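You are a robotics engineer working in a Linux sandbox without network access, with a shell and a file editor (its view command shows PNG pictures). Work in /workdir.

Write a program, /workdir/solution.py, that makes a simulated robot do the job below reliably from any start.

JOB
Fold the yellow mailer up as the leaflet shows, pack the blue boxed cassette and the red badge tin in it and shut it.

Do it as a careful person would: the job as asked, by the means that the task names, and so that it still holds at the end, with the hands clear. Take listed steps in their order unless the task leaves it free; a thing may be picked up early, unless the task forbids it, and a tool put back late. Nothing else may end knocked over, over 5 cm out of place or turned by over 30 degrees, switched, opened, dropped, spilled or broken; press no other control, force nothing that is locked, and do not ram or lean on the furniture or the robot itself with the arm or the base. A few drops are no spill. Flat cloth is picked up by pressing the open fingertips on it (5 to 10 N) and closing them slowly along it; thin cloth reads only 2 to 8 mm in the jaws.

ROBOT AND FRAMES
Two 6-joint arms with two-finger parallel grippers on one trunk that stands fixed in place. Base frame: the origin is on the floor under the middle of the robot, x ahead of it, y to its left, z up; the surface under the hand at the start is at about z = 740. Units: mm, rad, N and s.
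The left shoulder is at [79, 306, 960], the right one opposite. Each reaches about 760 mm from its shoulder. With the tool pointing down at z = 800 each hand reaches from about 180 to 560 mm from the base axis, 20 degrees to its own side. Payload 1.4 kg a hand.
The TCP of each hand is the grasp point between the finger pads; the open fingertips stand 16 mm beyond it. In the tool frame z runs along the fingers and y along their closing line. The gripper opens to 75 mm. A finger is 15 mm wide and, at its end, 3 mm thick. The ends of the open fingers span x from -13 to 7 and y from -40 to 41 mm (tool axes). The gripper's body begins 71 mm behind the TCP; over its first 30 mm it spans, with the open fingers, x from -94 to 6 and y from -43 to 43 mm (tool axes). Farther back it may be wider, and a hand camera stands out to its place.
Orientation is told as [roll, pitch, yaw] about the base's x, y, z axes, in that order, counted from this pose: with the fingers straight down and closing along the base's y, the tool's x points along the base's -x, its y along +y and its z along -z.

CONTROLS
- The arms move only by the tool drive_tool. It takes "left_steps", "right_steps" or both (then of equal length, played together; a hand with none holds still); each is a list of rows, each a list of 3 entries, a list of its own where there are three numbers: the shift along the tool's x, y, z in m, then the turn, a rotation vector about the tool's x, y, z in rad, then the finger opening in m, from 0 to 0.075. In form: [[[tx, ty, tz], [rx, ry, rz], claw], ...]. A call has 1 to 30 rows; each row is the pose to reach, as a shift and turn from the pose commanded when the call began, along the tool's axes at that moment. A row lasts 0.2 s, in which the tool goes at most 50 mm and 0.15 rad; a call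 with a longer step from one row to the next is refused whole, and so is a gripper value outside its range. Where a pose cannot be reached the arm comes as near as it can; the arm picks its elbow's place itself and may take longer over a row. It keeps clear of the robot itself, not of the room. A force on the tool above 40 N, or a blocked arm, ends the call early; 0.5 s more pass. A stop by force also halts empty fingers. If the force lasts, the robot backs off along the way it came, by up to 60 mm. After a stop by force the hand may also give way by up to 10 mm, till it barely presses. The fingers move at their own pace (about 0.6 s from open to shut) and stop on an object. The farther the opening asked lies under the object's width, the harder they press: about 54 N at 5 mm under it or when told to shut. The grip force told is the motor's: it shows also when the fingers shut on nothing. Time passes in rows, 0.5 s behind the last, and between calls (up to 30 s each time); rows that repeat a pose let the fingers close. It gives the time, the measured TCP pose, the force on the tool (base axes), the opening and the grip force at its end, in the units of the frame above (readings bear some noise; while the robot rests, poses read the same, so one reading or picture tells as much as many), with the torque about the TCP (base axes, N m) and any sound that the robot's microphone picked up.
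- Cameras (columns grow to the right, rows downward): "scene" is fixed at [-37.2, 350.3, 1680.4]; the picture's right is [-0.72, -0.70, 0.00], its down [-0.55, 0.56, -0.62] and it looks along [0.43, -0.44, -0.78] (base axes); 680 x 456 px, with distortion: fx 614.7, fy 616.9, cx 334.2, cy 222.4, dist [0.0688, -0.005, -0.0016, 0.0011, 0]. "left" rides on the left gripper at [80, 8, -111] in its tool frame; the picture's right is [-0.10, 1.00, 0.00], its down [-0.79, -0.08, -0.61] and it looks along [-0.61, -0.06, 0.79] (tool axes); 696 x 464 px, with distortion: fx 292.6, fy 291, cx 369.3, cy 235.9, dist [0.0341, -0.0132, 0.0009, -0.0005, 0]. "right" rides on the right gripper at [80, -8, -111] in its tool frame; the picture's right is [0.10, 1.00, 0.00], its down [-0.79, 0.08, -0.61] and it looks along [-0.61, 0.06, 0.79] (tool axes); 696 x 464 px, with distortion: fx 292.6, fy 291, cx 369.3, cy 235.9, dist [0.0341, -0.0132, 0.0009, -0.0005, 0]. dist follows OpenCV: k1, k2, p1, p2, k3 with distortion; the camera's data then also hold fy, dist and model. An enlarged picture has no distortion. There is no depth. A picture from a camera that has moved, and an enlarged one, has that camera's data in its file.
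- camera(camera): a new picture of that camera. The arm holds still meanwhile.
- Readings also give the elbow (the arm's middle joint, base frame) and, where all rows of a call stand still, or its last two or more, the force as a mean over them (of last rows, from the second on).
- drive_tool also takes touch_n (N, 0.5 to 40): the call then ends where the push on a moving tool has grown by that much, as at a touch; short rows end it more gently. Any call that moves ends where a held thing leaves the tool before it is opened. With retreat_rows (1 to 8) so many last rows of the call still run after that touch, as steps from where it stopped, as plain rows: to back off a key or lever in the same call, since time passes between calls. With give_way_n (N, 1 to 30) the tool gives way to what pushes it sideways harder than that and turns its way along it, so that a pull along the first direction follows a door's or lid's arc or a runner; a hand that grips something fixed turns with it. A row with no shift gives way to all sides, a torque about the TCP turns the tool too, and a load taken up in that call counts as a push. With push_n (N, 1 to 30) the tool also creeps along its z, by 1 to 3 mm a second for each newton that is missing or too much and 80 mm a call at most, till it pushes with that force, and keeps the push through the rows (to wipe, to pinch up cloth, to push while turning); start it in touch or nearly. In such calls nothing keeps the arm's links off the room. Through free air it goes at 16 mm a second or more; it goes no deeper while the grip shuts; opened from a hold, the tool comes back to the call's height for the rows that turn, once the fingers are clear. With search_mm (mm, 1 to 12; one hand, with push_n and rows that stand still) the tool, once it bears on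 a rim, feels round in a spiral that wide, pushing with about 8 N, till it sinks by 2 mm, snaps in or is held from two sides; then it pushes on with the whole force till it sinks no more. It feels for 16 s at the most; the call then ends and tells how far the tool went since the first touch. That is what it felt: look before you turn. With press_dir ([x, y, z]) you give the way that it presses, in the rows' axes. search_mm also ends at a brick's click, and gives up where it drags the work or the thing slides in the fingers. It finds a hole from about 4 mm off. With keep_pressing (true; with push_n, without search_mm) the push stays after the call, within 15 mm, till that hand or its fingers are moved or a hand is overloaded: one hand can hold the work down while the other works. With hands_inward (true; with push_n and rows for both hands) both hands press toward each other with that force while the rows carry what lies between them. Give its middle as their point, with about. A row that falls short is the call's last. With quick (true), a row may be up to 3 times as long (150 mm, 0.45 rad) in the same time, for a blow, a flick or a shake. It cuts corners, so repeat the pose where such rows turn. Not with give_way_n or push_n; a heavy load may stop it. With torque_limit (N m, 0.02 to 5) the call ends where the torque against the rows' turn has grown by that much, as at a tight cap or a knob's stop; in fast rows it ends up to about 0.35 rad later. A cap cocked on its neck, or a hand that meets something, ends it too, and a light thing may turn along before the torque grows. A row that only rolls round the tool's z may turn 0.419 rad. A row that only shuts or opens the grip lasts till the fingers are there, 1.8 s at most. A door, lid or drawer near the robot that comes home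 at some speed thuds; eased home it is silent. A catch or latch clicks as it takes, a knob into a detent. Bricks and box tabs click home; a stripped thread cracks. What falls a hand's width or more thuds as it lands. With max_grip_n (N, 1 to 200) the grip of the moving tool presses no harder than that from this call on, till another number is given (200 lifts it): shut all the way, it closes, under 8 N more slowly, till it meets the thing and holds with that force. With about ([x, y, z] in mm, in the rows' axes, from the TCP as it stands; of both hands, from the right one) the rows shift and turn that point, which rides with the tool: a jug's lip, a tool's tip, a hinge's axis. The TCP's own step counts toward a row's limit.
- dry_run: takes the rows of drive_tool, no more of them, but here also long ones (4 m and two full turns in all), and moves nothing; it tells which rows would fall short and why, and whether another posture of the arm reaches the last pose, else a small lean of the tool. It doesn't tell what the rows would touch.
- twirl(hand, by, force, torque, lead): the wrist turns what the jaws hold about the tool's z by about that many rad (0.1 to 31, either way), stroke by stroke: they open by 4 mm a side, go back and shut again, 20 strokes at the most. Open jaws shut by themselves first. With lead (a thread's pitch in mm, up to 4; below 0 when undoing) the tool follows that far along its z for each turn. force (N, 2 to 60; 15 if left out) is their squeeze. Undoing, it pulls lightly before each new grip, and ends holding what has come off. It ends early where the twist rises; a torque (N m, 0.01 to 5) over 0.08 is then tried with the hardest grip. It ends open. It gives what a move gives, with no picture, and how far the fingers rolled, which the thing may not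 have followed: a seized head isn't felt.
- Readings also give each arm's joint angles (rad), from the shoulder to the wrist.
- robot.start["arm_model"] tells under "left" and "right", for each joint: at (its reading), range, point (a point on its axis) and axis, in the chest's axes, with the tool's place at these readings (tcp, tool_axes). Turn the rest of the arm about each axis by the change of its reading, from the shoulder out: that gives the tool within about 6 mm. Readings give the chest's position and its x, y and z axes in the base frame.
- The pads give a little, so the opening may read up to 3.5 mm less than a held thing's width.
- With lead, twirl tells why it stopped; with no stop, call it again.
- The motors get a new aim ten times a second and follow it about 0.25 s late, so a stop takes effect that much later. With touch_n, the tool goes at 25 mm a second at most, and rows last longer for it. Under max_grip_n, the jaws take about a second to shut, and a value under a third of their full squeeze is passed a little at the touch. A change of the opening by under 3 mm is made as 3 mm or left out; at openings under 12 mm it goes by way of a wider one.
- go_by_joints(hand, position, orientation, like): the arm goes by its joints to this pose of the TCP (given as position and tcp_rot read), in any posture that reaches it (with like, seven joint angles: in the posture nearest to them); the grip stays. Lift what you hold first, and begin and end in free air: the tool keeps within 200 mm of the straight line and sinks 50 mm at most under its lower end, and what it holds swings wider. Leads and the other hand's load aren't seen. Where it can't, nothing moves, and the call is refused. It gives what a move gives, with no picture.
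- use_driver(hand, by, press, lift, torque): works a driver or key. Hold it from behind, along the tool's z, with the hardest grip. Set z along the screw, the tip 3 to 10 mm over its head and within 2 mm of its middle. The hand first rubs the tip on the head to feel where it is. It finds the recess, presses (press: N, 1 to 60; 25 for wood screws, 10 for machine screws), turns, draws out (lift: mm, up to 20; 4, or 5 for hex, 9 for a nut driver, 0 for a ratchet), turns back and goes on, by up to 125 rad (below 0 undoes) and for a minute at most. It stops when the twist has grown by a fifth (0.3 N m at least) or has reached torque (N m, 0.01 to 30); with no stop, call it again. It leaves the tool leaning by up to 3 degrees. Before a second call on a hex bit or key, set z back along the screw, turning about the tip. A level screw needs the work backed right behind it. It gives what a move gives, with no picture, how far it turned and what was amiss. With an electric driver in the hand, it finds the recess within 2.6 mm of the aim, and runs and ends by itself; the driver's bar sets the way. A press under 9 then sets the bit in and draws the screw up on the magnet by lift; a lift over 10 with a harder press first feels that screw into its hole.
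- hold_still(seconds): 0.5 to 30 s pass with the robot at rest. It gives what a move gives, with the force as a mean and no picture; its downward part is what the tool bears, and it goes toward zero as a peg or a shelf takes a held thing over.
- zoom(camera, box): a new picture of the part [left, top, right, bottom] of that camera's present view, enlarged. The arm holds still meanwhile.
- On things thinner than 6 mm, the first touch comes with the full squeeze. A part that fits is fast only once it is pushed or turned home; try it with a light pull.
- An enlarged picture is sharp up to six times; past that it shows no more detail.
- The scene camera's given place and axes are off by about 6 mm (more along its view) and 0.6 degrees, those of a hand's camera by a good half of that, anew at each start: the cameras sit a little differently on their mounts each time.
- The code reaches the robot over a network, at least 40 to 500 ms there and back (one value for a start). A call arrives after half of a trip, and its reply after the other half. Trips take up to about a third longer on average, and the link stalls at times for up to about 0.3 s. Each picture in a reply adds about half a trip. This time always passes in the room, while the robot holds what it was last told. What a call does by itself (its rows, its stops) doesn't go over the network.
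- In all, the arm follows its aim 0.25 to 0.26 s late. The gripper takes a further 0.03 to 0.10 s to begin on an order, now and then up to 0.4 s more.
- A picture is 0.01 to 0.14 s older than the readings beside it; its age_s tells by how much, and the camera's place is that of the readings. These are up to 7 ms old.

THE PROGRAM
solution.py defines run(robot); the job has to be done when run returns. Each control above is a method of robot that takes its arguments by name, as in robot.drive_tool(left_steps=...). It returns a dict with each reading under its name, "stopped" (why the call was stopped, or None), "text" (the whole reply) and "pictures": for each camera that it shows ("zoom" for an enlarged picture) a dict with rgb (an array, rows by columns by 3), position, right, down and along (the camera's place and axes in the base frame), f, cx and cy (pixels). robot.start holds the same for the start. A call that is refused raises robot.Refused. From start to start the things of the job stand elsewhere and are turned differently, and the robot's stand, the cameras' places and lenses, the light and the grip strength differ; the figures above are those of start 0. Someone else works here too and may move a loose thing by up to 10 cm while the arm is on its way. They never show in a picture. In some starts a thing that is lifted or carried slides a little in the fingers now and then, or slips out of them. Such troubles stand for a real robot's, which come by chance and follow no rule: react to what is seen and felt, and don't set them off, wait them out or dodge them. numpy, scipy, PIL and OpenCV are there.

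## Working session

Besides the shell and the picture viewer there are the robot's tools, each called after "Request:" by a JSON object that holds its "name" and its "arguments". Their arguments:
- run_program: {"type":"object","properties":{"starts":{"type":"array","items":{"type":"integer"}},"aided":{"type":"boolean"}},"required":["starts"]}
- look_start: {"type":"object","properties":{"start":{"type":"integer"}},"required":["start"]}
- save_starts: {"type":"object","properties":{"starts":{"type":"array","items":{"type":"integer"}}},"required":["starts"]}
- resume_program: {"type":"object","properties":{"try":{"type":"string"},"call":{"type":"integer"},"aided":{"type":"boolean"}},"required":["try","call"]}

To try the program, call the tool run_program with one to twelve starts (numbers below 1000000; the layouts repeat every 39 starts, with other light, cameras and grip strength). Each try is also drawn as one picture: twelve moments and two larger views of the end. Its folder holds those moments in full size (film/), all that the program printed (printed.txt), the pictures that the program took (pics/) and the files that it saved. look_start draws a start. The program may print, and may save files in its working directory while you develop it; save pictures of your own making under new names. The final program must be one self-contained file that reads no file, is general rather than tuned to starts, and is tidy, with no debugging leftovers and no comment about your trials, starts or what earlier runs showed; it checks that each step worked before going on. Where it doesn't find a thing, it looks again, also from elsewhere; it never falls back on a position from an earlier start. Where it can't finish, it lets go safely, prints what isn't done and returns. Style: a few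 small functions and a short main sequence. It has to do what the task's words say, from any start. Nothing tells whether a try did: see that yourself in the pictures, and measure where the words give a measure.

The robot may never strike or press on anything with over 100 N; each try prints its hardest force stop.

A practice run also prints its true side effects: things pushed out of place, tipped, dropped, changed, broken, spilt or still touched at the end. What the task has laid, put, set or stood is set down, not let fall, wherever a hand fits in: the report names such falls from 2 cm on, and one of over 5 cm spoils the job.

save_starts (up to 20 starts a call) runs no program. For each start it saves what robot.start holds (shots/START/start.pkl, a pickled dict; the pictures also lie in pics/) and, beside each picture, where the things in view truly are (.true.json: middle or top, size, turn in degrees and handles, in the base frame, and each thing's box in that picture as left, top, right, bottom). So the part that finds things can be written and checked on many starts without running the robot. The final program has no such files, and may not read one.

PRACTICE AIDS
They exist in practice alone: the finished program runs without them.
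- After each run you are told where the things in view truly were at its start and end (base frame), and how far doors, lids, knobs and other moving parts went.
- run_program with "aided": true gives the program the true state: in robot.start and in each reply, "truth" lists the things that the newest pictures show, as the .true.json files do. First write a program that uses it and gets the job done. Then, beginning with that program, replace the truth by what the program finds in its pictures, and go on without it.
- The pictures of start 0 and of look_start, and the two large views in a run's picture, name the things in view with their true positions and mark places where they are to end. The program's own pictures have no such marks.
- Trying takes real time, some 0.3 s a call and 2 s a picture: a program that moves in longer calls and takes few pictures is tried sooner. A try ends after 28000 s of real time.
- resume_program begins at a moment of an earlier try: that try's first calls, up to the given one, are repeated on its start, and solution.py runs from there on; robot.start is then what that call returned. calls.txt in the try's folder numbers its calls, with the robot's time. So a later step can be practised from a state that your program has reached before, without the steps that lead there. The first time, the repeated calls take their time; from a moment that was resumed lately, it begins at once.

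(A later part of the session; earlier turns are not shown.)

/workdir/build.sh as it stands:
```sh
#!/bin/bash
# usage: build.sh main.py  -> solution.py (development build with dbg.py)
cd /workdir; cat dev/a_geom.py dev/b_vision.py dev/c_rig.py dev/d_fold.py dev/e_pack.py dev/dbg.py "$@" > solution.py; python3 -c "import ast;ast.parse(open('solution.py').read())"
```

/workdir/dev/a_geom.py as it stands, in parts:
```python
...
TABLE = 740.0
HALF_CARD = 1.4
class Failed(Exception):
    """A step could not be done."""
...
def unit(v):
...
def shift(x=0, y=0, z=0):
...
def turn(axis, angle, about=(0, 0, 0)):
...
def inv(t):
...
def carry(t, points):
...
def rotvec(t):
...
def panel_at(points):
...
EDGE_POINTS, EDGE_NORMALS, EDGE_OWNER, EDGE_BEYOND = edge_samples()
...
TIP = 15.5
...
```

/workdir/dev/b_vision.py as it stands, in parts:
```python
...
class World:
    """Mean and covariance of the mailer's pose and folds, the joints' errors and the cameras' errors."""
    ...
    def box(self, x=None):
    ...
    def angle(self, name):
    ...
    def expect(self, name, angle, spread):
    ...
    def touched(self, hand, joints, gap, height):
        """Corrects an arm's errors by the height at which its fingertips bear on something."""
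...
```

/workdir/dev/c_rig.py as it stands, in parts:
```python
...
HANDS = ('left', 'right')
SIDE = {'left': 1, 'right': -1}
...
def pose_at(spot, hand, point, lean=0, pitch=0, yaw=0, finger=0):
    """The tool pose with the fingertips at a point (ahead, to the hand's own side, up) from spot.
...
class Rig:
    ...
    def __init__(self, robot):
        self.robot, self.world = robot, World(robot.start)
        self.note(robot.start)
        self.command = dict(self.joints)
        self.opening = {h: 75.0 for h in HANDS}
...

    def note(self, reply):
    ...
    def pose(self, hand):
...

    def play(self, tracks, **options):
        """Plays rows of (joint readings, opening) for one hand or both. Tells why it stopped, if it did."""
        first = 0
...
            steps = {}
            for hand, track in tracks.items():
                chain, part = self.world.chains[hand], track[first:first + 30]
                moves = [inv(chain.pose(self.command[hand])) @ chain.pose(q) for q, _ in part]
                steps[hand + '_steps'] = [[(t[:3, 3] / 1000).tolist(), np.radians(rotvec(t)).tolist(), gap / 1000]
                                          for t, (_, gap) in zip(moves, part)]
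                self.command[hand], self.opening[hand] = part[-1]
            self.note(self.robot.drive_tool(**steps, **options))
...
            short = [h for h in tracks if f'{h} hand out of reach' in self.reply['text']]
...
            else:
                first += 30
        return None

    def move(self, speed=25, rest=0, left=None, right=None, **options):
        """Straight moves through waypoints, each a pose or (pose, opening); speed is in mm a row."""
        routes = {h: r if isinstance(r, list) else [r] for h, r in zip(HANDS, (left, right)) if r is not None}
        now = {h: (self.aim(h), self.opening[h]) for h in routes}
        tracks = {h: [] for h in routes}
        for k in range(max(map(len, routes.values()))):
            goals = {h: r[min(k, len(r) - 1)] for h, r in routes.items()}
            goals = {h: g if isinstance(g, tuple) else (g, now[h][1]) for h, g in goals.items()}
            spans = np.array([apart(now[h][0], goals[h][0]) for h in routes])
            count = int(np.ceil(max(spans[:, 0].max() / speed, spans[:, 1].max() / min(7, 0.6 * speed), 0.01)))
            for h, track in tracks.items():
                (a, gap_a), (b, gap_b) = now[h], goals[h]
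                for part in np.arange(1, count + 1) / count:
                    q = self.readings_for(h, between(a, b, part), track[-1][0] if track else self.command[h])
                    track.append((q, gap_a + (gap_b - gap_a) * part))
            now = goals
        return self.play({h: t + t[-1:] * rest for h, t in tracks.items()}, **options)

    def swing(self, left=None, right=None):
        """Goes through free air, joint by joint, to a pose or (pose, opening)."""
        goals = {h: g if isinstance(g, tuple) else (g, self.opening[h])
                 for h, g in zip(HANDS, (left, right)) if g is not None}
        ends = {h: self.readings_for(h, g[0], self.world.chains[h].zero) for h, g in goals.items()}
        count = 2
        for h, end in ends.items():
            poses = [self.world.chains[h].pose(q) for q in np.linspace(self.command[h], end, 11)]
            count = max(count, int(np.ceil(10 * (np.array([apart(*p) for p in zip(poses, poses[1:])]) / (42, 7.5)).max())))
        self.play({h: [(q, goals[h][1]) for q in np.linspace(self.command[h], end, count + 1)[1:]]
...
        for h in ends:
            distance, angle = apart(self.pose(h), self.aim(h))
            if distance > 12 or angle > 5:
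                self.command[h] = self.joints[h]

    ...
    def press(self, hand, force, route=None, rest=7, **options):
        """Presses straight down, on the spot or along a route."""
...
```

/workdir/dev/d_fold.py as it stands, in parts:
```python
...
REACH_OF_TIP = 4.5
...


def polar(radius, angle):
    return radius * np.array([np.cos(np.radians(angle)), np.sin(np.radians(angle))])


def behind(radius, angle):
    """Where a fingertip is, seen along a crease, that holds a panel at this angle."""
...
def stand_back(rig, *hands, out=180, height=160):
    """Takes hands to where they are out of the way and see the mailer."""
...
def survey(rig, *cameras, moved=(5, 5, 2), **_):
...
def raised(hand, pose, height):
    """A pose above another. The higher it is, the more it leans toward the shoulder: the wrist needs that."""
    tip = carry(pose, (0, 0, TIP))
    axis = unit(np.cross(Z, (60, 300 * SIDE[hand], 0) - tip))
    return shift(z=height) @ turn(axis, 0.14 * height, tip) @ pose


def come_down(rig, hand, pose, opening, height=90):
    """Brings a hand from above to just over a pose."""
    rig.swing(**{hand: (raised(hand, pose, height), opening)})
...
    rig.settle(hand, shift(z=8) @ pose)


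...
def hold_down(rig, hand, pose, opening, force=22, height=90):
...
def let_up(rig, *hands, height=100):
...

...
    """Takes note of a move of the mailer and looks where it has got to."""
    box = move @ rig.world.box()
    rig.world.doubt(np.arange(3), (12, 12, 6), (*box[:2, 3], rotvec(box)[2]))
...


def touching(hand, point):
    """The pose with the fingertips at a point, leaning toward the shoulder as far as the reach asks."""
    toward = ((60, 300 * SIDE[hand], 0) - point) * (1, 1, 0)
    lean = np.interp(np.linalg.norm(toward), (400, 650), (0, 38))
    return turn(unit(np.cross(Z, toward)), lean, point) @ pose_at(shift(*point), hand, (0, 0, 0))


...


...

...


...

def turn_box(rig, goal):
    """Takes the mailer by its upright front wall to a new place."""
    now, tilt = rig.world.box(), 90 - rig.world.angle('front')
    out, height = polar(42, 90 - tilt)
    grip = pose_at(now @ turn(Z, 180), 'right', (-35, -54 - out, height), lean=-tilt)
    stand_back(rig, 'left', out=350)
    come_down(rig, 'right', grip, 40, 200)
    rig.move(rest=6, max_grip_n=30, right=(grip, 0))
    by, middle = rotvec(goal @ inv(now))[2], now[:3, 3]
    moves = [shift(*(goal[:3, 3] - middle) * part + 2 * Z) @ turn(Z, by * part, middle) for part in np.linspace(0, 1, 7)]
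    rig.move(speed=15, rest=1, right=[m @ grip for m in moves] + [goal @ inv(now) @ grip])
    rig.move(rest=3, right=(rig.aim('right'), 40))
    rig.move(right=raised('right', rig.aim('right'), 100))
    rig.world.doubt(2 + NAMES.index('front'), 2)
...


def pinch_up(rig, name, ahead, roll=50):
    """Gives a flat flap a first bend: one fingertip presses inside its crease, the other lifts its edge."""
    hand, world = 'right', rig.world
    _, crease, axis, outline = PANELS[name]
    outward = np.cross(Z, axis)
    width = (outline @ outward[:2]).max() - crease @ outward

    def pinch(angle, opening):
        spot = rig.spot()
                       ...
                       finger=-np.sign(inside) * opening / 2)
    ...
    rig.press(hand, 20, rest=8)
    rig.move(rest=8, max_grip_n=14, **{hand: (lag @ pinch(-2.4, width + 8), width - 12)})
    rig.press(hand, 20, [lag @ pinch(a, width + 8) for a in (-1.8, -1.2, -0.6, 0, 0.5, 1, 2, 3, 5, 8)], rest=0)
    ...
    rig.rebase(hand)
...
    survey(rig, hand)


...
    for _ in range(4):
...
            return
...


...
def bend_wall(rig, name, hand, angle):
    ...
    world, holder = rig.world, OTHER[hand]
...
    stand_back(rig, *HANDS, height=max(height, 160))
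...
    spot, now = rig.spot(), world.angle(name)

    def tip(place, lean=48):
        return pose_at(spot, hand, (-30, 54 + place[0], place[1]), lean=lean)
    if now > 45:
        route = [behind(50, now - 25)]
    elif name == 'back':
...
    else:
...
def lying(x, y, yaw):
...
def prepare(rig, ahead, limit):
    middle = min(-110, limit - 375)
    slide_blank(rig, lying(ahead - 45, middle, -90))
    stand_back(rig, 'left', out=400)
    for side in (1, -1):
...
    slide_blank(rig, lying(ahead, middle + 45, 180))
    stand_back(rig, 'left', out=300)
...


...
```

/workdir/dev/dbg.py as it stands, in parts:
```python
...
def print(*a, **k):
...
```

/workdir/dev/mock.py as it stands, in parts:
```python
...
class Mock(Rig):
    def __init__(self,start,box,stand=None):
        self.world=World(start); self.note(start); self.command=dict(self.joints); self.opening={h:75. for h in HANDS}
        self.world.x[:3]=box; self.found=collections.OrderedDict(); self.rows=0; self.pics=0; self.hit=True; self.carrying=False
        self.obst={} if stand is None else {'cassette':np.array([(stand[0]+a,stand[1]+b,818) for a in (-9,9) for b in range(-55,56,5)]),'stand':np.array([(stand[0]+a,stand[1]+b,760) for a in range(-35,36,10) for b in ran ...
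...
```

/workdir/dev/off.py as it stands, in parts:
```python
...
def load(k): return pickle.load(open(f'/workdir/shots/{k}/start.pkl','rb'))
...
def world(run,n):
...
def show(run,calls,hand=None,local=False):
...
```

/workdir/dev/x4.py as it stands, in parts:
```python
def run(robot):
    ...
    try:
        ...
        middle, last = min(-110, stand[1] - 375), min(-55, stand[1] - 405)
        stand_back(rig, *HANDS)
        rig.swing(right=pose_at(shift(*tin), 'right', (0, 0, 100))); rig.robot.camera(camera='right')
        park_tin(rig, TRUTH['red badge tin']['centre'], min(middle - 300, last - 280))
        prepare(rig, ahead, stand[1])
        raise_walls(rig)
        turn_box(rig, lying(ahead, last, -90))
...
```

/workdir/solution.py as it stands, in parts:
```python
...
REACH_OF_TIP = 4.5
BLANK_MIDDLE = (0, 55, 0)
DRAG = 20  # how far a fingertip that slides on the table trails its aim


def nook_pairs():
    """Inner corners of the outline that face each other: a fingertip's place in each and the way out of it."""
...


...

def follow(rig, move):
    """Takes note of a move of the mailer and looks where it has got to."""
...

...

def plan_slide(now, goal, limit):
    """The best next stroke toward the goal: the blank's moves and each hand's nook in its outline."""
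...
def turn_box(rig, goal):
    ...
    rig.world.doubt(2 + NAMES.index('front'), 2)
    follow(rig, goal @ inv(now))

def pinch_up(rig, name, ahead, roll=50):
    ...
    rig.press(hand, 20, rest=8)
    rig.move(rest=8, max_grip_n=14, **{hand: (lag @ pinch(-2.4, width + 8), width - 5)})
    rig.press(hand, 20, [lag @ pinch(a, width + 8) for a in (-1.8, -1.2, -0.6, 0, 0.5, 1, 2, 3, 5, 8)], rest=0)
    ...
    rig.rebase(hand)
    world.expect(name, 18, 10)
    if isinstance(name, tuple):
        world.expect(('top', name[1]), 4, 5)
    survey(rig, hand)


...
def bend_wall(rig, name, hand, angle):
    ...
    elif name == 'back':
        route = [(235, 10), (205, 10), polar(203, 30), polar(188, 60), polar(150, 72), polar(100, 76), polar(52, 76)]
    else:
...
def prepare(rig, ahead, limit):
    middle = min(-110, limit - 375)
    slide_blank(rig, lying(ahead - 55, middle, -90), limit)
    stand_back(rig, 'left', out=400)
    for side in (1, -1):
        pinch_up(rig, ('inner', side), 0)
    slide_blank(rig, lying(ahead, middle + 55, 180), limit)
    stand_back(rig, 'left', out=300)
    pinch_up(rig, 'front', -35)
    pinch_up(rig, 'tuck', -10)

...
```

```bash
cd /workdir
python3 - <<'EOF'
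p='dev/d_fold.py'; s=open(p).read()
a=s.index('def nook_pairs('); b=s.index('def polar(')
s=s[:a].rstrip('\n')+'\n\n\n'+s[b:]
s=s.replace('BLANK_MIDDLE = (0, 55, 0)\nDRAG = 20  # how far a fingertip that slides on the table trails its aim','PIVOT = (0, 45, 0)\nDRAG = 28  # how far a fingertip that slides on the table trails its aim')
a=s.index('def plan_slide('); b=s.index('def turn_box(')
s=s[:a]+'''def plan_push(box, pivot, by):
    """Where on the blank's rim the right fingertip turns it farthest about the pivot, and by how much."""
    rim = (EDGE_BEYOND < 0) & (EDGE_OWNER > 0)
    points = carry(box, EDGE_POINTS[rim] + 4 * EDGE_NORMALS[rim]) - HALF_CARD * Z
    radii = np.linalg.norm((points - pivot)[:, :2], axis=1)
    ways = np.sign(by) * np.cross(Z, points - pivot) / radii[:, None]
    squareness = -np.sum(ways * (EDGE_NORMALS[rim] @ box[:3, :3].T), 1)
    outward = np.cross(ways, Z) * np.sign(by)
    usable = (radii > 115) & (squareness > 0.7)
    for side in (-10, 0, 10):
        usable &= panel_at(carry(inv(box), points - 14 * ways + side * outward)) < 0
        usable &= panel_at(carry(inv(box), points + 18 * ways + side * outward)) >= 0
    angles = np.linspace(0, by, 19)
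    x, y, _ = np.array([carry(turn(Z, a, pivot), points) for a in angles]).T
    within = (x > max(300, pivot[0] - 85)) & (y < pivot[1] - 65) & (np.hypot(x - 60, y + 300) < 530)
    steps = within.cumprod(1).sum(1) * usable
    best = np.argmax(steps + radii / 100 * usable)
    if steps[best] < 2:
        raise Failed('no edge of the blank can be pushed')
    return points[best], radii[best], angles[steps[best] - 1]


def push_round(rig, by):
    """Turns the flat blank about the left fingertips by pushing on its rim with the right ones."""
    pivot = rig.tip('left')
    point, radius, by = plan_push(rig.world.box(), pivot, by)

    def tip(angle, beyond, height=6):
        return touching('right', carry(turn(Z, angle + np.sign(by) * np.degrees(beyond / radius), pivot), point) + height * Z)
    rig.swing(right=(raised('right', tip(0, -14), 70), 0))
    rig.move(max_grip_n=200, rest=2, right=tip(0, -14))
    rig.press('right', 4)
    rig.world.touched('right', rig.joints['right'], 0, TABLE - 0.3)
    rig.move(speed=15, rest=1, push_n=4, right=[tip(a, DRAG) for a in np.linspace(0, by, 7)])
    print('lag', tip(by, 0)[:3, 3] - rig.pose('right')[:3, 3], point, radius, by)
    rig.move(speed=15, push_n=4, right=tip(by, -20))
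    let_up(rig, 'right', height=70)
    return turn(Z, by, pivot)


def drag_blank(rig, by):
    """Drags the flat blank along under the left fingertips, and then eases their sideways pull."""
    start = rig.tip('left')
    aim = carry(rig.aim('left'), (1.5, 0, TIP))
    for _ in range(3):
        left_to_go = (start + by + 5 * unit(by) - rig.tip('left')) * (1, 1, 0)
        if np.linalg.norm(left_to_go) > 6:
            aim += left_to_go
            rig.press('left', 10, touching('left', aim), rest=1)
    rig.press('left', 10, touching('left', np.r_[rig.tip('left')[:2], aim[2]]), rest=2, keep_pressing=True)
    return shift(*by)


def slide_blank(rig, goal):
    """Brings the flat blank to a place: the left hand drags it and is the pivot about which the right turns it."""
    hold_down(rig, 'left', touching('left', carry(rig.world.box(), PIVOT)), 0, 10)
    for _ in range(9):
        now = rig.world.box()
        off, by = carry(goal, PIVOT) - carry(now, PIVOT), rotvec(goal @ inv(now))[2]
        if np.linalg.norm(off) > 18:
            follow(rig, drag_blank(rig, off), 'right')
        elif abs(by) > 5:
            follow(rig, push_round(rig, by), 'right')
        else:
            return let_up(rig, 'left')
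    raise Failed('the blank does not follow the fingers')


'''+s[b:]
s=s.replace('''def follow(rig, move):''','''def follow(rig, move, *hands):''').replace('''    stand_back(rig, *HANDS)
    survey(rig, *HANDS)


def touching''','''    stand_back(rig, *hands)
    survey(rig, *hands)


def touching''').replace("follow(rig, goal @ inv(now))","follow(rig, goal @ inv(now), *HANDS)")
s=s.replace('lying(ahead - 55, middle, -90), limit)','lying(ahead - 45, middle, -90))').replace('lying(ahead, middle + 55, 180), limit)','lying(ahead, middle + 45, 180))')
s=s.replace('width + 8), width - 5)','width + 8), width - 12)')
s=s.replace('''    world.expect(name, 18, 10)
    if isinstance(name, tuple):
        world.expect(('top', name[1]), 4, 5)
    survey(rig, hand)
''','''    world.expect(name, max(20, world.angle(name)), 10)
    survey(rig, hand)


def lift_flap(rig, name, ahead):
    for _ in range(4):
        pinch_up(rig, name, ahead)
        if rig.world.angle(name) > 14:
            return
    raise Failed(f'the {name} flap does not come up')
''').replace("        pinch_up(rig, ('inner', side), 0)","        lift_flap(rig, ('inner', side), 0)").replace("    pinch_up(rig, 'front', -35)\n    pinch_up(rig, 'tuck', -10)","    lift_flap(rig, 'front', -35)\n    lift_flap(rig, 'tuck', -10)")
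s=s.replace('''    spot, now = rig.spot(), world.angle(name)
    beside, lean, height = (10, 38, 90) if name == 'back' else (20, 0, 240)
    stand_back(rig, holder, height=max(height, 160))
    hold_down(rig, holder, pose_at(spot, holder, (-30, beside, 0), lean=lean), 0, 25, height)
''','''    beside, lean, height = (22, 38, 90) if name == 'back' else (20, 0, 240)
    stand_back(rig, *HANDS, height=max(height, 160))
    hold_down(rig, holder, pose_at(rig.spot(), holder, (-30, beside, 0), lean=lean), 0, 18, height)
    survey(rig, hand, moved=(8, 8, 2))
    spot, now = rig.spot(), world.angle(name)
''')
s=s.replace("route = [(235, 10), (205, 10), polar(203, 30), polar(188, 60), polar(150, 72), polar(100, 76), polar(52, 76)]","route = [(235, 10), (207, 10), (199, 50), (180, 94), (125, 142), (88, 137), (50, 130), (31, 96), behind(50, 74)]")
s=s.replace('''def come_down(rig, hand, pose, opening, height=90):
    """Brings a hand from above to just over a pose."""
    rig.swing(**{hand: (raised(hand, pose, height), opening)})
    rig.move(speed=30, **{hand: shift(z=8) @ pose})
''','''def come_down(rig, hand, pose, opening, height=90):
    """Brings a hand from above to just over a pose."""
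    rig.swing(**{hand: (raised(hand, pose, height), opening)})
    rig.move(speed=30, rest=2, **{hand: shift(z=8) @ pose})
''')
open(p,'w').write(s)

p='dev/c_rig.py'; s=open(p).read()
a=s.index('    def play('); b=s.index('    def move(')
s=s[:a]+'''    def play(self, tracks, **options):
        """Plays rows of (joint readings, opening) for one hand or both. Tells why it stopped, if it did."""
        first = 0
        while first < len(next(iter(tracks.values()))):
            steps = {}
            for hand, track in tracks.items():
                chain, part = self.world.chains[hand], track[first:first + 30]
                moves = [inv(chain.pose(self.command[hand])) @ chain.pose(q) for q, _ in part]
                steps[hand + '_steps'] = [[(t[:3, 3] / 1000).tolist(), np.radians(rotvec(t)).tolist(), gap / 1000]
                                          for t, (_, gap) in zip(moves, part)]
                self.command[hand], self.opening[hand] = part[-1]
            self.note(self.robot.drive_tool(**steps, **options))
            stopped = self.reply['stopped']
            short = [h for h in tracks if f'{h} hand out of reach' in self.reply['text']]
            self.command.update({h: self.joints[h] for h in (tracks if stopped else short)})
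            if stopped and 'held thing' in stopped and not self.carrying:
                first += 1 + np.argmin([sum(abs(t[k][0] - self.joints[h]).sum() for h, t in tracks.items())
                                        for k in range(first, first + len(part))])
            elif stopped or short:
                return stopped or 'out of reach'
            else:
                first += 30
        return None

'''+s[b:]
s=s.replace("        self.opening = {h: 75.0 for h in HANDS}\n","        self.opening = {h: 75.0 for h in HANDS}\n        self.carrying = False\n")
s=s.replace('''        self.play({h: [(q, goals[h][1]) for q in np.linspace(self.command[h], end, count + 1)[1:]]
                   for h, end in ends.items()})''','''        self.play({h: [(q, goals[h][1]) for q in np.linspace(self.command[h], end, count + 1)[1:]]
                   for h, end in ends.items()}, **({} if self.carrying else {'max_grip_n': 200}))''')
open(p,'w').write(s)
p='dev/d_fold.py'; s=open(p).read()
s=s.replace("    rig.move(max_grip_n=200, rest=2, right=tip(0, -14))","    rig.move(rest=1, right=tip(0, -14))")
open(p,'w').write(s)
p='dev/mock.py'; s=open(p).read()
s=s.replace("self.hit=True","self.hit=True; self.carrying=False")
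open(p,'w').write(s)
EOF
cat > /tmp/t3.py <<'EOF'
exec(open('/workdir/dev/mock.py').read())
W=World(load(0)); rs=np.random.RandomState(0)
for ahead,middle in ((375,-110),(375,-179),(440,-110)):
  for yaw0 in range(-180,180,25):
    s=f'{ahead} {middle} {yaw0}:'; pivot=np.array([ahead,middle,741.4]); now=lying(0,0,yaw0); now=shift(*pivot-carry(now,PIVOT))@now
    for goal in (-90,180):
        s+=' |'
        for _ in range(8):
            by=(goal-rotvec(now)[2]+180)%360-180
            if abs(by)<5: break
            try: p,r,a=plan_push(now,pivot,by)
            except Failed: s+=' FAIL'; break
            s+=f' {a:.0f}{carry(inv(now),p)[:2].round().astype(int)}'; now=turn(Z,a,pivot)@now
        if yaw0!=-180: break
    print(s)
EOF
python3 /tmp/t3.py
```

```text
375 -110 -180: | 90[ 72 242] | -35[142  60] FAIL
375 -110 -155: | 65[ 72 242]
375 -110 -130: | 40[ 72 242]
375 -110 -105: | 15[ 72 242]
375 -110 -80: | -10[198  53]
375 -110 -55: | -35[198  53]
375 -110 -30: | -60[198  53]
375 -110 -5: | FAIL
375 -110 20: | FAIL
375 -110 45: | -8[-169  -55] FAIL
375 -110 70: | -36[-159  -55] FAIL
375 -110 95: | 68[-198   53] FAIL
375 -110 120: | 42[-198   53] FAIL
375 -110 145: | 14[-198   53] FAIL
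375 -110 170: | FAIL
375 -179 -180: | 90[ 72 253] | -35[142  60] FAIL
375 -179 -155: | 65[ 72 253]
375 -179 -130: | 40[ 72 253]
375 -179 -105: | 15[ 72 253]
375 -179 -80: | -10[198  53]
375 -179 -55: | -35[198  53]
375 -179 -30: | -60[198  53]
375 -179 -5: | FAIL
375 -179 20: | FAIL
375 -179 45: | -8[-169  -55] FAIL
375 -179 70: | -36[-159  -55] FAIL
375 -179 95: | 68[-198   53] FAIL
375 -179 120: | 42[-198   53] FAIL
375 -179 145: | 14[-198   53] FAIL
375 -179 170: | FAIL
440 -110 -180: | 70[ 72 227] 20[129 176] | -40[142  60] FAIL
440 -110 -155: | 65[129 176]
440 -110 -130: | 40[129 176]
440 -110 -105: | 15[129 176]
440 -110 -80: | -10[198  53]
440 -110 -55: | -35[198  53]
440 -110 -30: | FAIL
440 -110 -5: | FAIL
440 -110 20: | FAIL
440 -110 45: | -15[-154  -56] FAIL
440 -110 70: | -36[-169  -55] -7[-148  -56] FAIL
440 -110 95: | 58[-159   55] FAIL
440 -110 120: | 33[-159   55] FAIL
440 -110 145: | 7[-164   55] 7[-142   60] FAIL
440 -110 170: | FAIL
```

```bash
cd /workdir && python3 - <<'EOF'
p='dev/d_fold.py'; s=open(p).read()
s=s.replace('''    usable = (radii > 115) & (squareness > 0.7)
    for side in (-10, 0, 10):
        usable &= panel_at(carry(inv(box), points - 14 * ways + side * outward)) < 0
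        usable &= panel_at(carry(inv(box), points + 18 * ways + side * outward)) >= 0
''','''    usable = (radii > 110) & (squareness > 0.55)
    for side in (-8, 0, 8):
        usable &= panel_at(carry(inv(box), points - 10 * ways + side * outward)) < 0
        usable &= np.any([panel_at(carry(inv(box), points + d * ways + side * outward)) >= 0 for d in (8, 16, 24)], 0)
''').replace("(y < pivot[1] - 65) & (np.hypot(x - 60, y + 300) < 530)","(y < pivot[1] - 55) & (np.hypot(x - 60, y + 300) < 560)").replace("tip(0, -14)","tip(0, -10)")
open(p,'w').write(s)
EOF
python3 /tmp/t3.py
```

```text
375 -110 -180: | 90[ 71 258] | -70[103 116] -20[-71 258]
375 -110 -155: | 65[ 71 258]
375 -110 -130: | 40[ 71 258]
375 -110 -105: | 15[ 71 258]
375 -110 -80: | -10[198  53]
375 -110 -55: | -35[198  53]
375 -110 -30: | -60[198  53]
375 -110 -5: | -66[134 -80] -19[198  53]
375 -110 20: | -92[134 -75] -18[198  53]
375 -110 45: | -8[-169  -55] FAIL
375 -110 70: | -36[-159  -55] FAIL
375 -110 95: | 88[-103  116] 88[ 71 258]
375 -110 120: | 67[-103  116] 83[ 71 258]
375 -110 145: | 42[-103  116] 83[ 71 258]
375 -110 170: | 17[-103  116] 83[ 71 258]
375 -179 -180: | 90[ 71 258] | -70[103 116] -20[-71 258]
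375 -179 -155: | 65[ 71 258]
375 -179 -130: | 40[ 71 258]
375 -179 -105: | 15[ 71 258]
375 -179 -80: | -10[198  53]
375 -179 -55: | -35[198  53]
375 -179 -30: | -60[198  53]
375 -179 -5: | -66[134 -80] -19[198  53]
375 -179 20: | -92[134 -75] -18[198  53]
375 -179 45: | -8[-169  -55] FAIL
375 -179 70: | -36[-159  -55] FAIL
375 -179 95: | 88[-103  116] 88[ 71 258]
375 -179 120: | 67[-103  116] 83[ 71 258]
375 -179 145: | 42[-103  116] 83[ 71 258]
375 -179 170: | 17[-103  116] 83[ 71 258]
440 -110 -180: | 80[ 72 232] 10[129 176] | -75[103 116] -15[-71 258]
440 -110 -155: | 65[129 176]
440 -110 -130: | 40[129 176]
440 -110 -105: | 15[129 176]
440 -110 -80: | -10[198  53]
440 -110 -55: | -35[198  53]
440 -110 -30: | -60[188  54]
440 -110 -5: | -71[134 -75] -14[198  53]
440 -110 20: | -98[134 -70] -12[198  53]
440 -110 45: | -15[-154  -56] FAIL
440 -110 70: | -36[-169  -55] -7[-148  -56] FAIL
440 -110 95: | 88[-103  116] 78[ 72 232] 10[129 176]
440 -110 120: | 67[-103  116] 74[ 72 227] 9[129 176]
440 -110 145: | 42[-103  116] 74[ 72 227] 9[129 176]
440 -110 170: | 17[-103  116] 74[ 72 227] 9[129 176]
```

```bash
cd /workdir && cp dev/d_fold.py /tmp/d_fold_rim.py && python3 - <<'EOF'
p='dev/d_fold.py'; s=open(p).read()
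a=s.index('def plan_push('); b=s.index('def drag_blank(')
s=s[:a]+'''def plan_turn(box, pivot, by):
    """The spot on the blank by which the right hand can turn it farthest about the pivot, and how far."""
    spots = [(0, -85, 0), (0, 245, 0)] + [(s * x, y, 0) for s in (1, -1) for x, y in ((102, -82), (124, 0), (98, 165))]
    points, angles = carry(box, spots), np.linspace(0, by, 19)
    x, y, _ = np.array([carry(turn(Z, a, pivot), points) for a in angles]).T
    within = (x > max(300, pivot[0] - 85)) & (y < pivot[1] - 55) & (np.hypot(x - 60, y + 300) < 570)
    steps, radii = within.cumprod(1).sum(1), np.linalg.norm(points - pivot, axis=1)
    best = np.argmax(steps * radii)
    return points[best], radii[best], angles[max(steps[best] - 1, 1)]


def turn_blank(rig, by):
    """Turns the flat blank about the left fingertips by dragging one of its outer panels round."""
    pivot = rig.tip('left')
    point, radius, by = plan_turn(rig.world.box(), pivot, by)

    def tip(angle, lead, height):
        return touching('right', carry(turn(Z, angle + np.sign(by) * np.degrees(lead / radius), pivot), point) + height * Z)
    hold_down(rig, 'right', tip(0, 0, 0), 0, 12, 70)
    rig.press('right', 12, [tip(a, DRAG, 8) for a in np.linspace(0, by, 7)], rest=1, speed=15)
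    print('lag', tip(by, 0, 0)[:3, 3] - rig.pose('right')[:3, 3], point, radius, by)
    rig.press('right', 12, touching('right', rig.tip('right') + 8 * Z), rest=1)
    let_up(rig, 'right', height=70)
    return turn(Z, by, pivot)


'''+s[b:]
s=s.replace("push_round(rig, by)","turn_blank(rig, by)").replace("DRAG = 28  # how far a fingertip that slides on the table trails its aim","DRAG = 35  # how far the card trails the aim of a fingertip that drags it")
s=s.replace("rig.press('left', 10, touching('left', np.r_[rig.tip('left')[:2], aim[2]])","rig.press('left', 7, touching('left', np.r_[rig.tip('left')[:2], aim[2]])").replace("carry(rig.world.box(), PIVOT)), 0, 10)","carry(rig.world.box(), PIVOT)), 0, 7)")
open(p,'w').write(s)
EOF
sed -i 's/plan_push/plan_turn/' /tmp/t3.py; python3 /tmp/t3.py | awk 'NR<=15 || NR>30'; python3 /tmp/t1.py 13 0 7 2>&1 | grep -v "^lag\|turn_box\|planned" | cut -c1-200; ./build.sh dev/x_common.py dev/x4.py
```

```text
375 -110 -180: | 70[  0 245] 20[ 98 165] | -75[ 98 165] -15[  0 245]
375 -110 -155: | 65[ 98 165]
375 -110 -130: | 40[ 98 165]
375 -110 -105: | 15[ 98 165]
375 -110 -80: | -10[ 98 165]
375 -110 -55: | -35[124   0]
375 -110 -30: | -60[124   0]
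375 -110 -5: | -85[124   0]
375 -110 20: | -86[102 -82] -24[124   0]
375 -110 45: | -75[  0 -85] -60[124   0]
375 -110 70: | -53[-102  -82] -77[102 -82] -30[124   0]
375 -110 95: | 39[-124    0] 76[-98 165] 60[ 98 165]
375 -110 120: | 83[-98 165] 67[ 98 165]
375 -110 145: | 62[-98 165] 62[ 98 165]
375 -110 170: | 83[  0 245] 17[ 98 165]
440 -110 -180: | 60[  0 245] 30[ 98 165] | -80[ 98 165] -10[  0 245]
440 -110 -155: | 65[ 98 165]
440 -110 -130: | 40[ 98 165]
440 -110 -105: | 15[ 98 165]
440 -110 -80: | -10[ 98 165]
440 -110 -55: | -35[124   0]
440 -110 -30: | -60[124   0]
440 -110 -5: | -85[124   0]
440 -110 20: | -86[102 -82] -24[124   0]
440 -110 45: | -82[  0 -85] -52[124   0]
440 -110 70: | -62[-102  -82] -76[102 -82] -22[124   0]
440 -110 95: | 39[-124    0] 76[-98 165] 60[ 98 165]
440 -110 120: | 83[-98 165] 67[ 98 165]
440 -110 145: | 62[-98 165] 62[ 98 165]
440 -110 170: | 72[  0 245] 28[ 98 165]
===== 13
come_down:39<hold_down:51 l:finger/hand=11 l:body/hand=20 l:wrist/hand=28 l:camera/hand=9 l:stalk/hand=8 r:body/hand=16 r:wrist/hand=25 r:stalk/hand=8 r:finger/hand=11
come_down:40<hold_down:51 l:wrist/hand=8 r:body/tuck=7
turn_blank:95<slide_blank:124 r:camera/shelf=13
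turn_blank:97<slide_blank:124 r:camera/shelf=13
let_up:56<turn_blank:98 r:camera/shelf=22
let_up:56<bend_wall:215 r:body/tuck=6
roll_side:286<roll_sides:341 l:body/cassette=-10
time 428.1 pics 26
===== 0
come_down:39<hold_down:51 l:finger/hand=11 l:body/hand=20 l:camera/hand=7 l:wrist/hand=29 l:stalk/hand=11 r:body/hand=13 r:wrist/hand=25 r:stalk/hand=8 r:finger/hand=8 r:camera/hand=8 r:body/tuck=5
come_down:40<hold_down:51 l:wrist/hand=29
bear_down:46<hold_down:52 l:wrist/hand=7
turn_blank:95<slide_blank:124 r:camera/shelf=12
turn_blank:97<slide_blank:124 r:camera/shelf=12
let_up:56<turn_blank:98 r:camera/shelf=21
release_base:244<fold_ears:335 r:J7=-3
roll_side:286<roll_sides:341 l:body/cassette=-8
release_base:244<roll_sides:342 r:J7=-3
time 426.1 pics 26
===== 7
come_down:40<pinch_up:161 r:J5=-7
pinch_up:163<lift_flap:178 r:J5=-7
come_down:39<hold_down:51 l:finger/hand=12 l:body/hand=20 l:wrist/hand=31 l:stalk/hand=11 r:body/hand=17 r:wrist/hand=25 r:finger/hand=10 r:stalk/hand=9
come_down:40<hold_down:51 l:wrist/hand=11 r:body/tuck=6
let_up:56<bend_wall:215 r:body/tuck=5
time 427.1 pics 26
```

```bash
cd /workdir && python3 - <<'EOF'
p='dev/d_fold.py'; s=open(p).read()
s=s.replace('''    axis = unit(np.cross(Z, (60, 300 * SIDE[hand], 0) - tip))
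    return shift(z=height) @ turn(axis, 0.14 * height, tip) @ pose''','''    axis = np.cross(Z, (60, 300 * SIDE[hand], 0) - tip)
    return shift(z=height) @ turn(unit(axis), height * np.interp(np.linalg.norm(axis), (250, 350), (0, 0.14)), tip) @ pose''')
s=s.replace("within = (x > max(300, pivot[0] - 85))","within = (x > max(315, pivot[0] - 100))")
s=s.replace('''    hold_down(rig, 'left', touching('left', carry(rig.world.box(), PIVOT)), 0, 7)''','''    stand_back(rig, 'right')
    hold_down(rig, 'left', touching('left', carry(rig.world.box(), PIVOT)), 0, 7)''')
open(p,'w').write(s)
EOF
python3 /tmp/t1.py 13 0 7 2>&1 | grep -v "^lag\|turn_box\|planned" | cut -c1-200; ./build.sh dev/x_common.py dev/x4.py
```

```text
===== 13
come_down:40<hold_down:51 r:body/tuck=7
let_up:56<bend_wall:216 r:body/tuck=6
roll_side:287<roll_sides:342 l:body/cassette=-10
time 433.70000000000005 pics 26
===== 0
bend_wall:204<raise_walls:328 r:J5=-7
release_base:245<fold_ears:336 r:J7=-5
come_down:39<hold_down:51 r:body/tuck=6
roll_side:287<roll_sides:342 l:body/cassette=-8
release_base:245<roll_sides:343 r:J7=-5
time 429.5 pics 26
===== 7
come_down:40<pinch_up:162 r:J5=-7
pinch_up:164<lift_flap:179 r:J5=-7
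come_down:40<hold_down:51 r:body/tuck=6
let_up:56<bend_wall:216 r:body/tuck=5
time 417.8 pics 25
```

Request:
{"name": "run_program", "arguments": {"starts": [13], "aided": true}}

```text
start 13: the program ran to its end; ended at 164 s after 103 calls; force stops 0; side effects: tape mailer back is still touched; picture: runs/025_start13/film.png
truly, at the start (base frame, mm): yellow mailer middle [407.0, 22.0, 741.0], turned -157.0 degrees; blue boxed cassette middle [438.0, 248.0, 783.0], turned -88.0 degrees; yellow mailer inside top [409.0, 19.0, 743.0], turned -157.0 degrees; red badge tin middle [407.0, -373.0, 749.0], turned -175.0 degrees; yellow mailer right back ear middle [344.0, -95.0, 741.0], turned to 0.0 degrees (shut 90.0, open 0.0); yellow mailer right lid wing middle [386.0, -169.0, 741.0], turned to 0.0 degrees (shut 90.0, open 0.0); yellow mailer right wall top middle [271.0, -35.0, 741.0], turned to 0.0 degrees (shut 90.0, open 0.0); yellow mailer right inner wall middle [240.0, -48.0, 741.0], turned to 0.0 degrees (shut 90.0, open 0.0); yellow mailer right outer wall middle [302.0, -22.0, 741.0], turned to -0.0 degrees (shut 90.0, open 0.0); yellow mailer back wall middle [440.0, -56.0, 741.0], turned to -0.0 degrees (shut 90.0, open 0.0); yellow mailer lid middle [473.0, -132.0, 741.0], turned to -0.0 degrees (shut 90.0, open 0.0); order slip middle [520.0, 730.0, 880.0], its own corners [[415.0, 804.0, 880.0], [415.0, 656.0, 880.0], [625.0, 656.0, 880.0], [625.0, 804.0, 880.0]], 99% lying open; yellow mailer right front ear middle [279.0, 58.0, 741.0], turned to -0.0 degrees (shut 90.0, open 0.0); yellow mailer tuck flap middle [504.0, -205.0, 741.0], turned to -0.0 degrees (shut 90.0, open 0.0); yellow mailer front wall middle [374.0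, 100.0, 741.0], turned to 0.0 degrees (shut 90.0, open 0.0); cassette stand middle [438.0, 248.0, 750.0], turned -88.0 degrees
truly, at the end (base frame, mm): yellow mailer middle [332.0, -103.0, 742.0], turned -121.0 degrees; blue boxed cassette middle [438.0, 250.0, 783.0], turned -89.0 degrees; yellow mailer inside top [336.0, -105.0, 743.0], turned -121.0 degrees; red badge tin middle [406.0, -437.0, 749.0], turned -176.0 degrees; yellow mailer back wall middle [404.0, -147.0, 741.0], turned to 0.0 degrees (shut 90.0, open 0.0); yellow mailer right back ear middle [349.0, -235.0, 742.0], turned to 0.1 degrees (shut 90.0, open 0.0); yellow mailer right outer wall middle [273.0, -200.0, 742.0], turned to 0.0 degrees (shut 90.0, open 0.0); yellow mailer lid middle [475.0, -190.0, 741.0], turned to 0.0 degrees (shut 90.0, open 0.0); yellow mailer right lid wing middle [426.0, -271.0, 742.0], turned to 0.1 degrees (shut 90.0, open 0.0); yellow mailer right wall top middle [255.0, -229.0, 742.0], turned to -0.0 degrees (shut 90.0, open 0.0); yellow mailer front wall middle [260.0, -59.0, 742.0], turned to -0.0 degrees (shut 90.0, open 0.0); yellow mailer left outer wall middle [391.0, -5.0, 742.0], turned to 0.0 degrees (shut 90.0, open 0.0); yellow mailer left lid wing middle [525.0, -109.0, 742.0], turned to 0.1 degrees (shut 90.0, open 0.0); yellow mailer right front ear middle [207.0, -148.0, 742.0], turned to 0.0 degrees (shut 90.0, open 0.0); yellow mailer right inner wall middle [238.0, -257.0, 742.0], turned to -0.0 degrees (shut 90.0, open 0.0); yellow mailer left wall top middle [409.0, 24.0, 742.0], turned to -0.0 degrees (shut 90.0, open 0.0)
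truly, parts that move: yellow mailer right back ear turns from 90 (shut) to 0 (open) degrees: 0 at the start, 0 to 0.1 on the way, 0.1 at the end; yellow mailer right lid wing turns from 90 (shut) to 0 (open) degrees: 0 at the start, 0 to 0.1 on the way, 0.1 at the end; yellow mailer right wall top turns from 90 (shut) to 0 (open) degrees: 0 at the start, 0 to 0 on the way, -0 at the end; yellow mailer right inner wall turns from 90 (shut) to 0 (open) degrees: 0 at the start, 0 to 0 on the way, -0 at the end; yellow mailer right outer wall turns from 90 (shut) to 0 (open) degrees: -0 at the start, -0 to -0 on the way, 0 at the end; yellow mailer back wall turns from 90 (shut) to 0 (open) degrees: -0 at the start, -0 to -0 on the way, 0 at the end; yellow mailer lid turns from 90 (shut) to 0 (open) degrees: -0 at the start, -0 to -0 on the way, 0 at the end; yellow mailer right front ear turns from 90 (shut) to 0 (open) degrees: -0 at the start, -0 to -0 on the way, 0 at the end
```

```bash
cd /workdir && cat runs/025_start13/log.txt | cut -c1-230 | tail -n +5
```

```text
   [25] drive_tool: None | left hand out of reach, approached as far as the arm can: row 4 (row 4: the arm would meet the robot's body; short by 10.0 mm and 0.017 rad)
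   [26] drive_tool: None | left hand out of reach, approached as far as the arm can: row 1 (row 1: the arm would meet the robot's body; short by 24.0 mm and 0.035 rad)
   [27] drive_tool: None | left hand out of reach, approached as far as the arm can: row 1 (row 1: the arm would meet the robot's body; short by 23.0 mm and 0.035 rad)
[30] fit4 r found [204 222] box [ 388.   -34.2 -155.7] err [1.  4.8 0.3] tilt 0
[34] fit5 r found [178 186] box [ 359.2  -89.7 -153. ] err [0.2 4.3 1. ] tilt 0
lag [24.3 -3.  -0.5] [ 346.9 -281.2  741.4] 127.06036093381184 62.968157974282846
[44] fit7 r found [235 249] box [ 352.2  -93.6 -144.2] err [-2.8  4.4  0.8] tilt 0
lag [25.8 -0.2 -0.8] [ 369.2 -284.8  741.4] 122.77637156548813 54.236885022569126
[54] fit9 r found [253 266] box [ 349.3  -95.1 -140.5] err [-2.7  3.9  0.5] tilt 0
lag [24.8 -1.6 -0.9] [ 378.8 -284.7  741.4] 121.40615049048725 50.453983303266384
[63] fit11 r found [271 284] box [ 345.4  -96.5 -136.4] err [-2.6  3.5  0.6] tilt 0
lag [23.6 -1.4 -1.2] [ 388.1 -283.6  741.4] 120.78770818906446 46.44745446497039
[73] fit13 r found [266 280] box [ 342.3  -97.6 -133.1] err [-2.7  3.4  0.9] tilt 0
lag [24.9 -0.5 -1.1] [ 395.9 -281.8  741.4] 120.25694973560144 43.06995816437188
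[83] fit15 r found [275 283] box [ 339.4  -97.7 -129.9] err [-2.6  3.3  1.1] tilt 0
lag [18.1 -1.5 -1.5] [ 403.1 -278.8  741.4] 119.31317355557796 39.92019376105713
[93] fit17 r found [256 267] box [ 334.8  -99.1 -125. ] err [-2.2  2.9  1. ] tilt 0
lag [17.1 -1.7 -1.1] [ 413.9 -273.9  741.4] 118.87438662612253 34.96108626326593
[102] fit19 r found [254 269] box [ 329.9 -100.4 -120.6] err [-2.1  2.6  0.4] tilt 0
FAILED the blank does not follow the fingers
```

```bash
cd /workdir && python3 -c "
exec(open('dev/off.py').read())
show('025_start13',list(range(21,34)),'left')
" ; python3 - <<'EOF'
p='/workdir/dev/d_fold.py'; s=open(p).read()
a=s.index('def touching('); b=s.index('def drag_blank(')
s=s[:a]+'''def touching(hand, point):
    """The pose with the fingertips at a point, as upright as the reach allows."""
    return pose_at(shift(*point), hand, (0, 0, 0), lean=np.interp(-SIDE[hand] * point[1], (-100, 180), (0, 34)),
                   pitch=np.interp(point[0], (380, 600), (0, 32)))


def plan_turn(box, pivot, by):
    """Where on the blank's rim the right fingertip turns it farthest about the pivot, and by how much."""
    rim = (EDGE_BEYOND < 0) & (EDGE_OWNER > 0)
    points = carry(box, EDGE_POINTS[rim] + 4 * EDGE_NORMALS[rim]) - HALF_CARD * Z
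    radii = np.linalg.norm(points - pivot, axis=1)
    outward = (points - pivot) / radii[:, None]
    ways = np.sign(by) * np.cross(Z, outward)
    squareness = -np.sum(ways * (EDGE_NORMALS[rim] @ box[:3, :3].T), 1)

    def on_card(ahead, out):
        return panel_at(carry(inv(box), points + ahead * ways + out * outward)) >= 0
    usable = (radii > 110) & (squareness > 0.45)
    for out in (-8, 0, 8):
        usable &= ~on_card(-12, out) & np.any([on_card(ahead, out) for ahead in (8, 16, 24, 32)], 0)
    angles = np.linspace(0, by, 19)
    x, y, _ = np.array([carry(turn(Z, a, pivot), points) for a in angles]).T
    within = (x > max(310, pivot[0] - 90)) & (y < pivot[1] - 55) & (np.hypot(x - 60, y + 300) < 560)
    steps = within.cumprod(1).sum(1) * usable
    best = np.argmax((steps - 1) * (radii + 300 * squareness))
    if steps[best] < 2:
        raise Failed('no edge of the blank can be pushed')
    return points[best], radii[best], angles[steps[best] - 1]


def turn_blank(rig, by):
    """Turns the flat blank about the left fingertips by pushing on its rim with the right ones."""
    pivot = rig.tip('left')
    point, radius, by = plan_turn(rig.world.box(), pivot, by)

    def tip(angle, lead):
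        return touching('right', carry(turn(Z, angle + np.sign(by) * np.degrees(lead / radius), pivot), point) + 8 * Z)
    come_down(rig, 'right', shift(z=-8) @ tip(0, -12), 0, 70)
    rig.press('right', 4)
    rig.world.touched('right', rig.joints['right'], 0, TABLE - 0.3)
    rig.press('right', 4, [tip(a, DRAG) for a in np.linspace(0, by, 7)], rest=1, speed=15)
    print('lag', tip(by, 0)[:3, 3] - rig.pose('right')[:3, 3], point, radius, by)
    rig.press('right', 4, tip(by, -20), rest=0, speed=15)
    let_up(rig, 'right', height=70)
    return turn(Z, by, pivot)


'''+s[b:]
s=s.replace("DRAG = 35  # how far the card trails the aim of a fingertip that drags it","DRAG = 30  # how far a fingertip that slides on the table trails its aim")
s=s.replace("            aim += left_to_go\n","            aim = np.maximum(aim + left_to_go, (300, -300, 0))\n")
open(p,'w').write(s)
EOF
python3 /tmp/t3.py | awk 'NR<=15 || NR>30'; python3 /tmp/t1.py 13 0 7 6 2>&1 | grep -v "^lag\|turn_box\|planned" | cut -c1-200; ./build.sh dev/x_common.py dev/x4.py
```

```text
21 l tips [367.8 176.1 177.3 367.3 241.4 140.4] aim-pose [-2.3 -1.7  2.5] [-0.5 -0.1 -0.4] F [ 1.7  0.6 -0.1] T [11. -1.  0.] 
22 l tips [418.2 -10.7  90.5 418.2 -10.7  90.5] aim-pose [ 5.5 -3.4  0.7] [ 0.1 -1.1  1.6] F [-5.8  4.7  0.4] T [ 8.  6. -8.] 
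23 l tips [424.2 -15.   10.2 424.2 -15.   10.2] aim-pose [-0.5  0.9 -0.8] [0.9 0.4 0.6] F [-4.   3.7  1.4] T [-6.  2. -4.] 
24 l tips [422.9 -14.1   6.6 422.9 -14.1   6.6] aim-pose [0.7 0.  2.8] [ 0.5 -0.1  0.6] F [-1.4  1.6 10.3] T [ 5.  3. -4.] 
25 l tips [398.7 -85.8   6.3 398.7 -85.8   6.3] aim-pose [0. 0. 0.] [0. 0. 0.] F [-1.6  8.7 12.1] T [25.  3. -6.] out of reach
26 l tips [398.  -88.8   6.3 398.  -88.8   6.3] aim-pose [0. 0. 0.] [0. 0. 0.] F [-1.2  6.9 12.2] T [21.  3. -6.] out of reach
27 l tips [398.  -88.9   6.3 398.  -88.9   6.3] aim-pose [0. 0. 0.] [0. 0. 0.] F [-1.   7.8 11.6] T [19.  7. -6.] out of reach
28 l tips [397.  -93.3   7.  397.  -93.3   7. ] aim-pose [1.  4.4 0.8] [0.8 0.  0.2] F [-3.2  7.1  6.8] T [16.  0. -4.] 
29 l tips [396.8 -93.4   6.6 396.8 -93.4   6.6] aim-pose [1.2 4.5 1.2] [1.  0.  0.3] F [-3.1  7.   9.4] T [11.  1. -6.] 
31 l tips [ 369.4 -150.     8.1  369.4 -150.     8.1] aim-pose [ 0.7  6.5 -0.3] [ 1.5 -0.   0.1] F [-3.7  8.4 10. ] T [10. -3. -9.] 
32 l tips [ 368.1 -156.     7.8  368.1 -156.     7.8] aim-pose [1.3 6.  0. ] [ 1.7 -0.4 -0.1] F [-4.  10.2 10.3] T [12.  2. -5.] 
33 l tips [ 368.  -156.1    7.8  368.  -156.1    7.8] aim-pose [1.4 6.1 0. ] [ 1.7 -0.4 -0.1] F [-3.6  9.9  9.6] T [ 9. -1. -4.] 
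375 -110 -180: | 5[-103  116] 85[ 72 247] | -65[103 116] -25[-72 247]
375 -110 -155: | 65[ 72 247]
375 -110 -130: | 40[ 72 247]
375 -110 -105: | 15[ 72 247]
375 -110 -80: | -10[198  53]
375 -110 -55: | -35[198  53]
375 -110 -30: | -60[198  53]
375 -110 -5: | -61[134 -80] -24[198  53]
375 -110 20: | -86[134 -80] -24[198  53]
375 -110 45: | -8[-159  -55] FAIL
375 -110 70: | -36[-148  -56] FAIL
375 -110 95: | 68[-198   53] 24[-103  116] 83[ 72 247]
375 -110 120: | 67[-103  116] 83[ 72 247]
375 -110 145: | 42[-103  116] 83[ 72 247]
375 -110 170: | 17[-103  116] 83[ 72 247]
440 -110 -180: | 80[ 72 232] 10[123 152] | -80[103 116] -10[-72 247]
440 -110 -155: | 65[123 152]
440 -110 -130: | 40[123 152]
440 -110 -105: | 15[123 152]
440 -110 -80: | -10[198  53]
440 -110 -55: | -35[198  53]
440 -110 -30: | -60[188  54]
440 -110 -5: | -71[134 -80] -14[198  53]
440 -110 20: | FAIL
440 -110 45: | -15[-159  -55] FAIL
440 -110 70: | -44[-148  -56] FAIL
440 -110 95: | 68[-174   55] 24[-103  116] 74[ 72 227] 9[123 152]
440 -110 120: | 67[-103  116] 74[ 72 227] 9[123 152]
440 -110 145: | 42[-103  116] 74[ 72 227] 9[123 152]
440 -110 170: | 17[-103  116] 74[ 72 227] 9[123 152]
===== 13
come_down:40<hold_down:51 r:body/tuck=7
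let_up:56<bend_wall:230 r:body/tuck=6
roll_side:301<roll_sides:356 l:body/cassette=-10
time 435.90000000000003 pics 26
===== 0
bend_wall:218<raise_walls:342 r:J5=-7
release_base:259<fold_ears:350 r:J7=-5
come_down:39<hold_down:51 r:body/tuck=6
roll_side:301<roll_sides:356 l:body/cassette=-8
release_base:259<roll_sides:357 r:J7=-5
time 431.70000000000005 pics 26
===== 7
come_down:40<pinch_up:176 r:J5=-7
pinch_up:178<lift_flap:193 r:J5=-7
come_down:40<hold_down:51 r:body/tuck=6
let_up:56<bend_wall:230 r:body/tuck=5
time 432.3 pics 26
===== 6
stand_back:22 r:J5=-6
come_down:40<pinch_up:176 r:J5=-5
pinch_up:178<lift_flap:193 r:J5=-5
come_down:40<hold_down:51 r:body/tuck=6
let_up:56<bend_wall:230 r:body/tuck=5
roll_side:301<roll_sides:356 l:body/cassette=-9
time 415.0 pics 26
```

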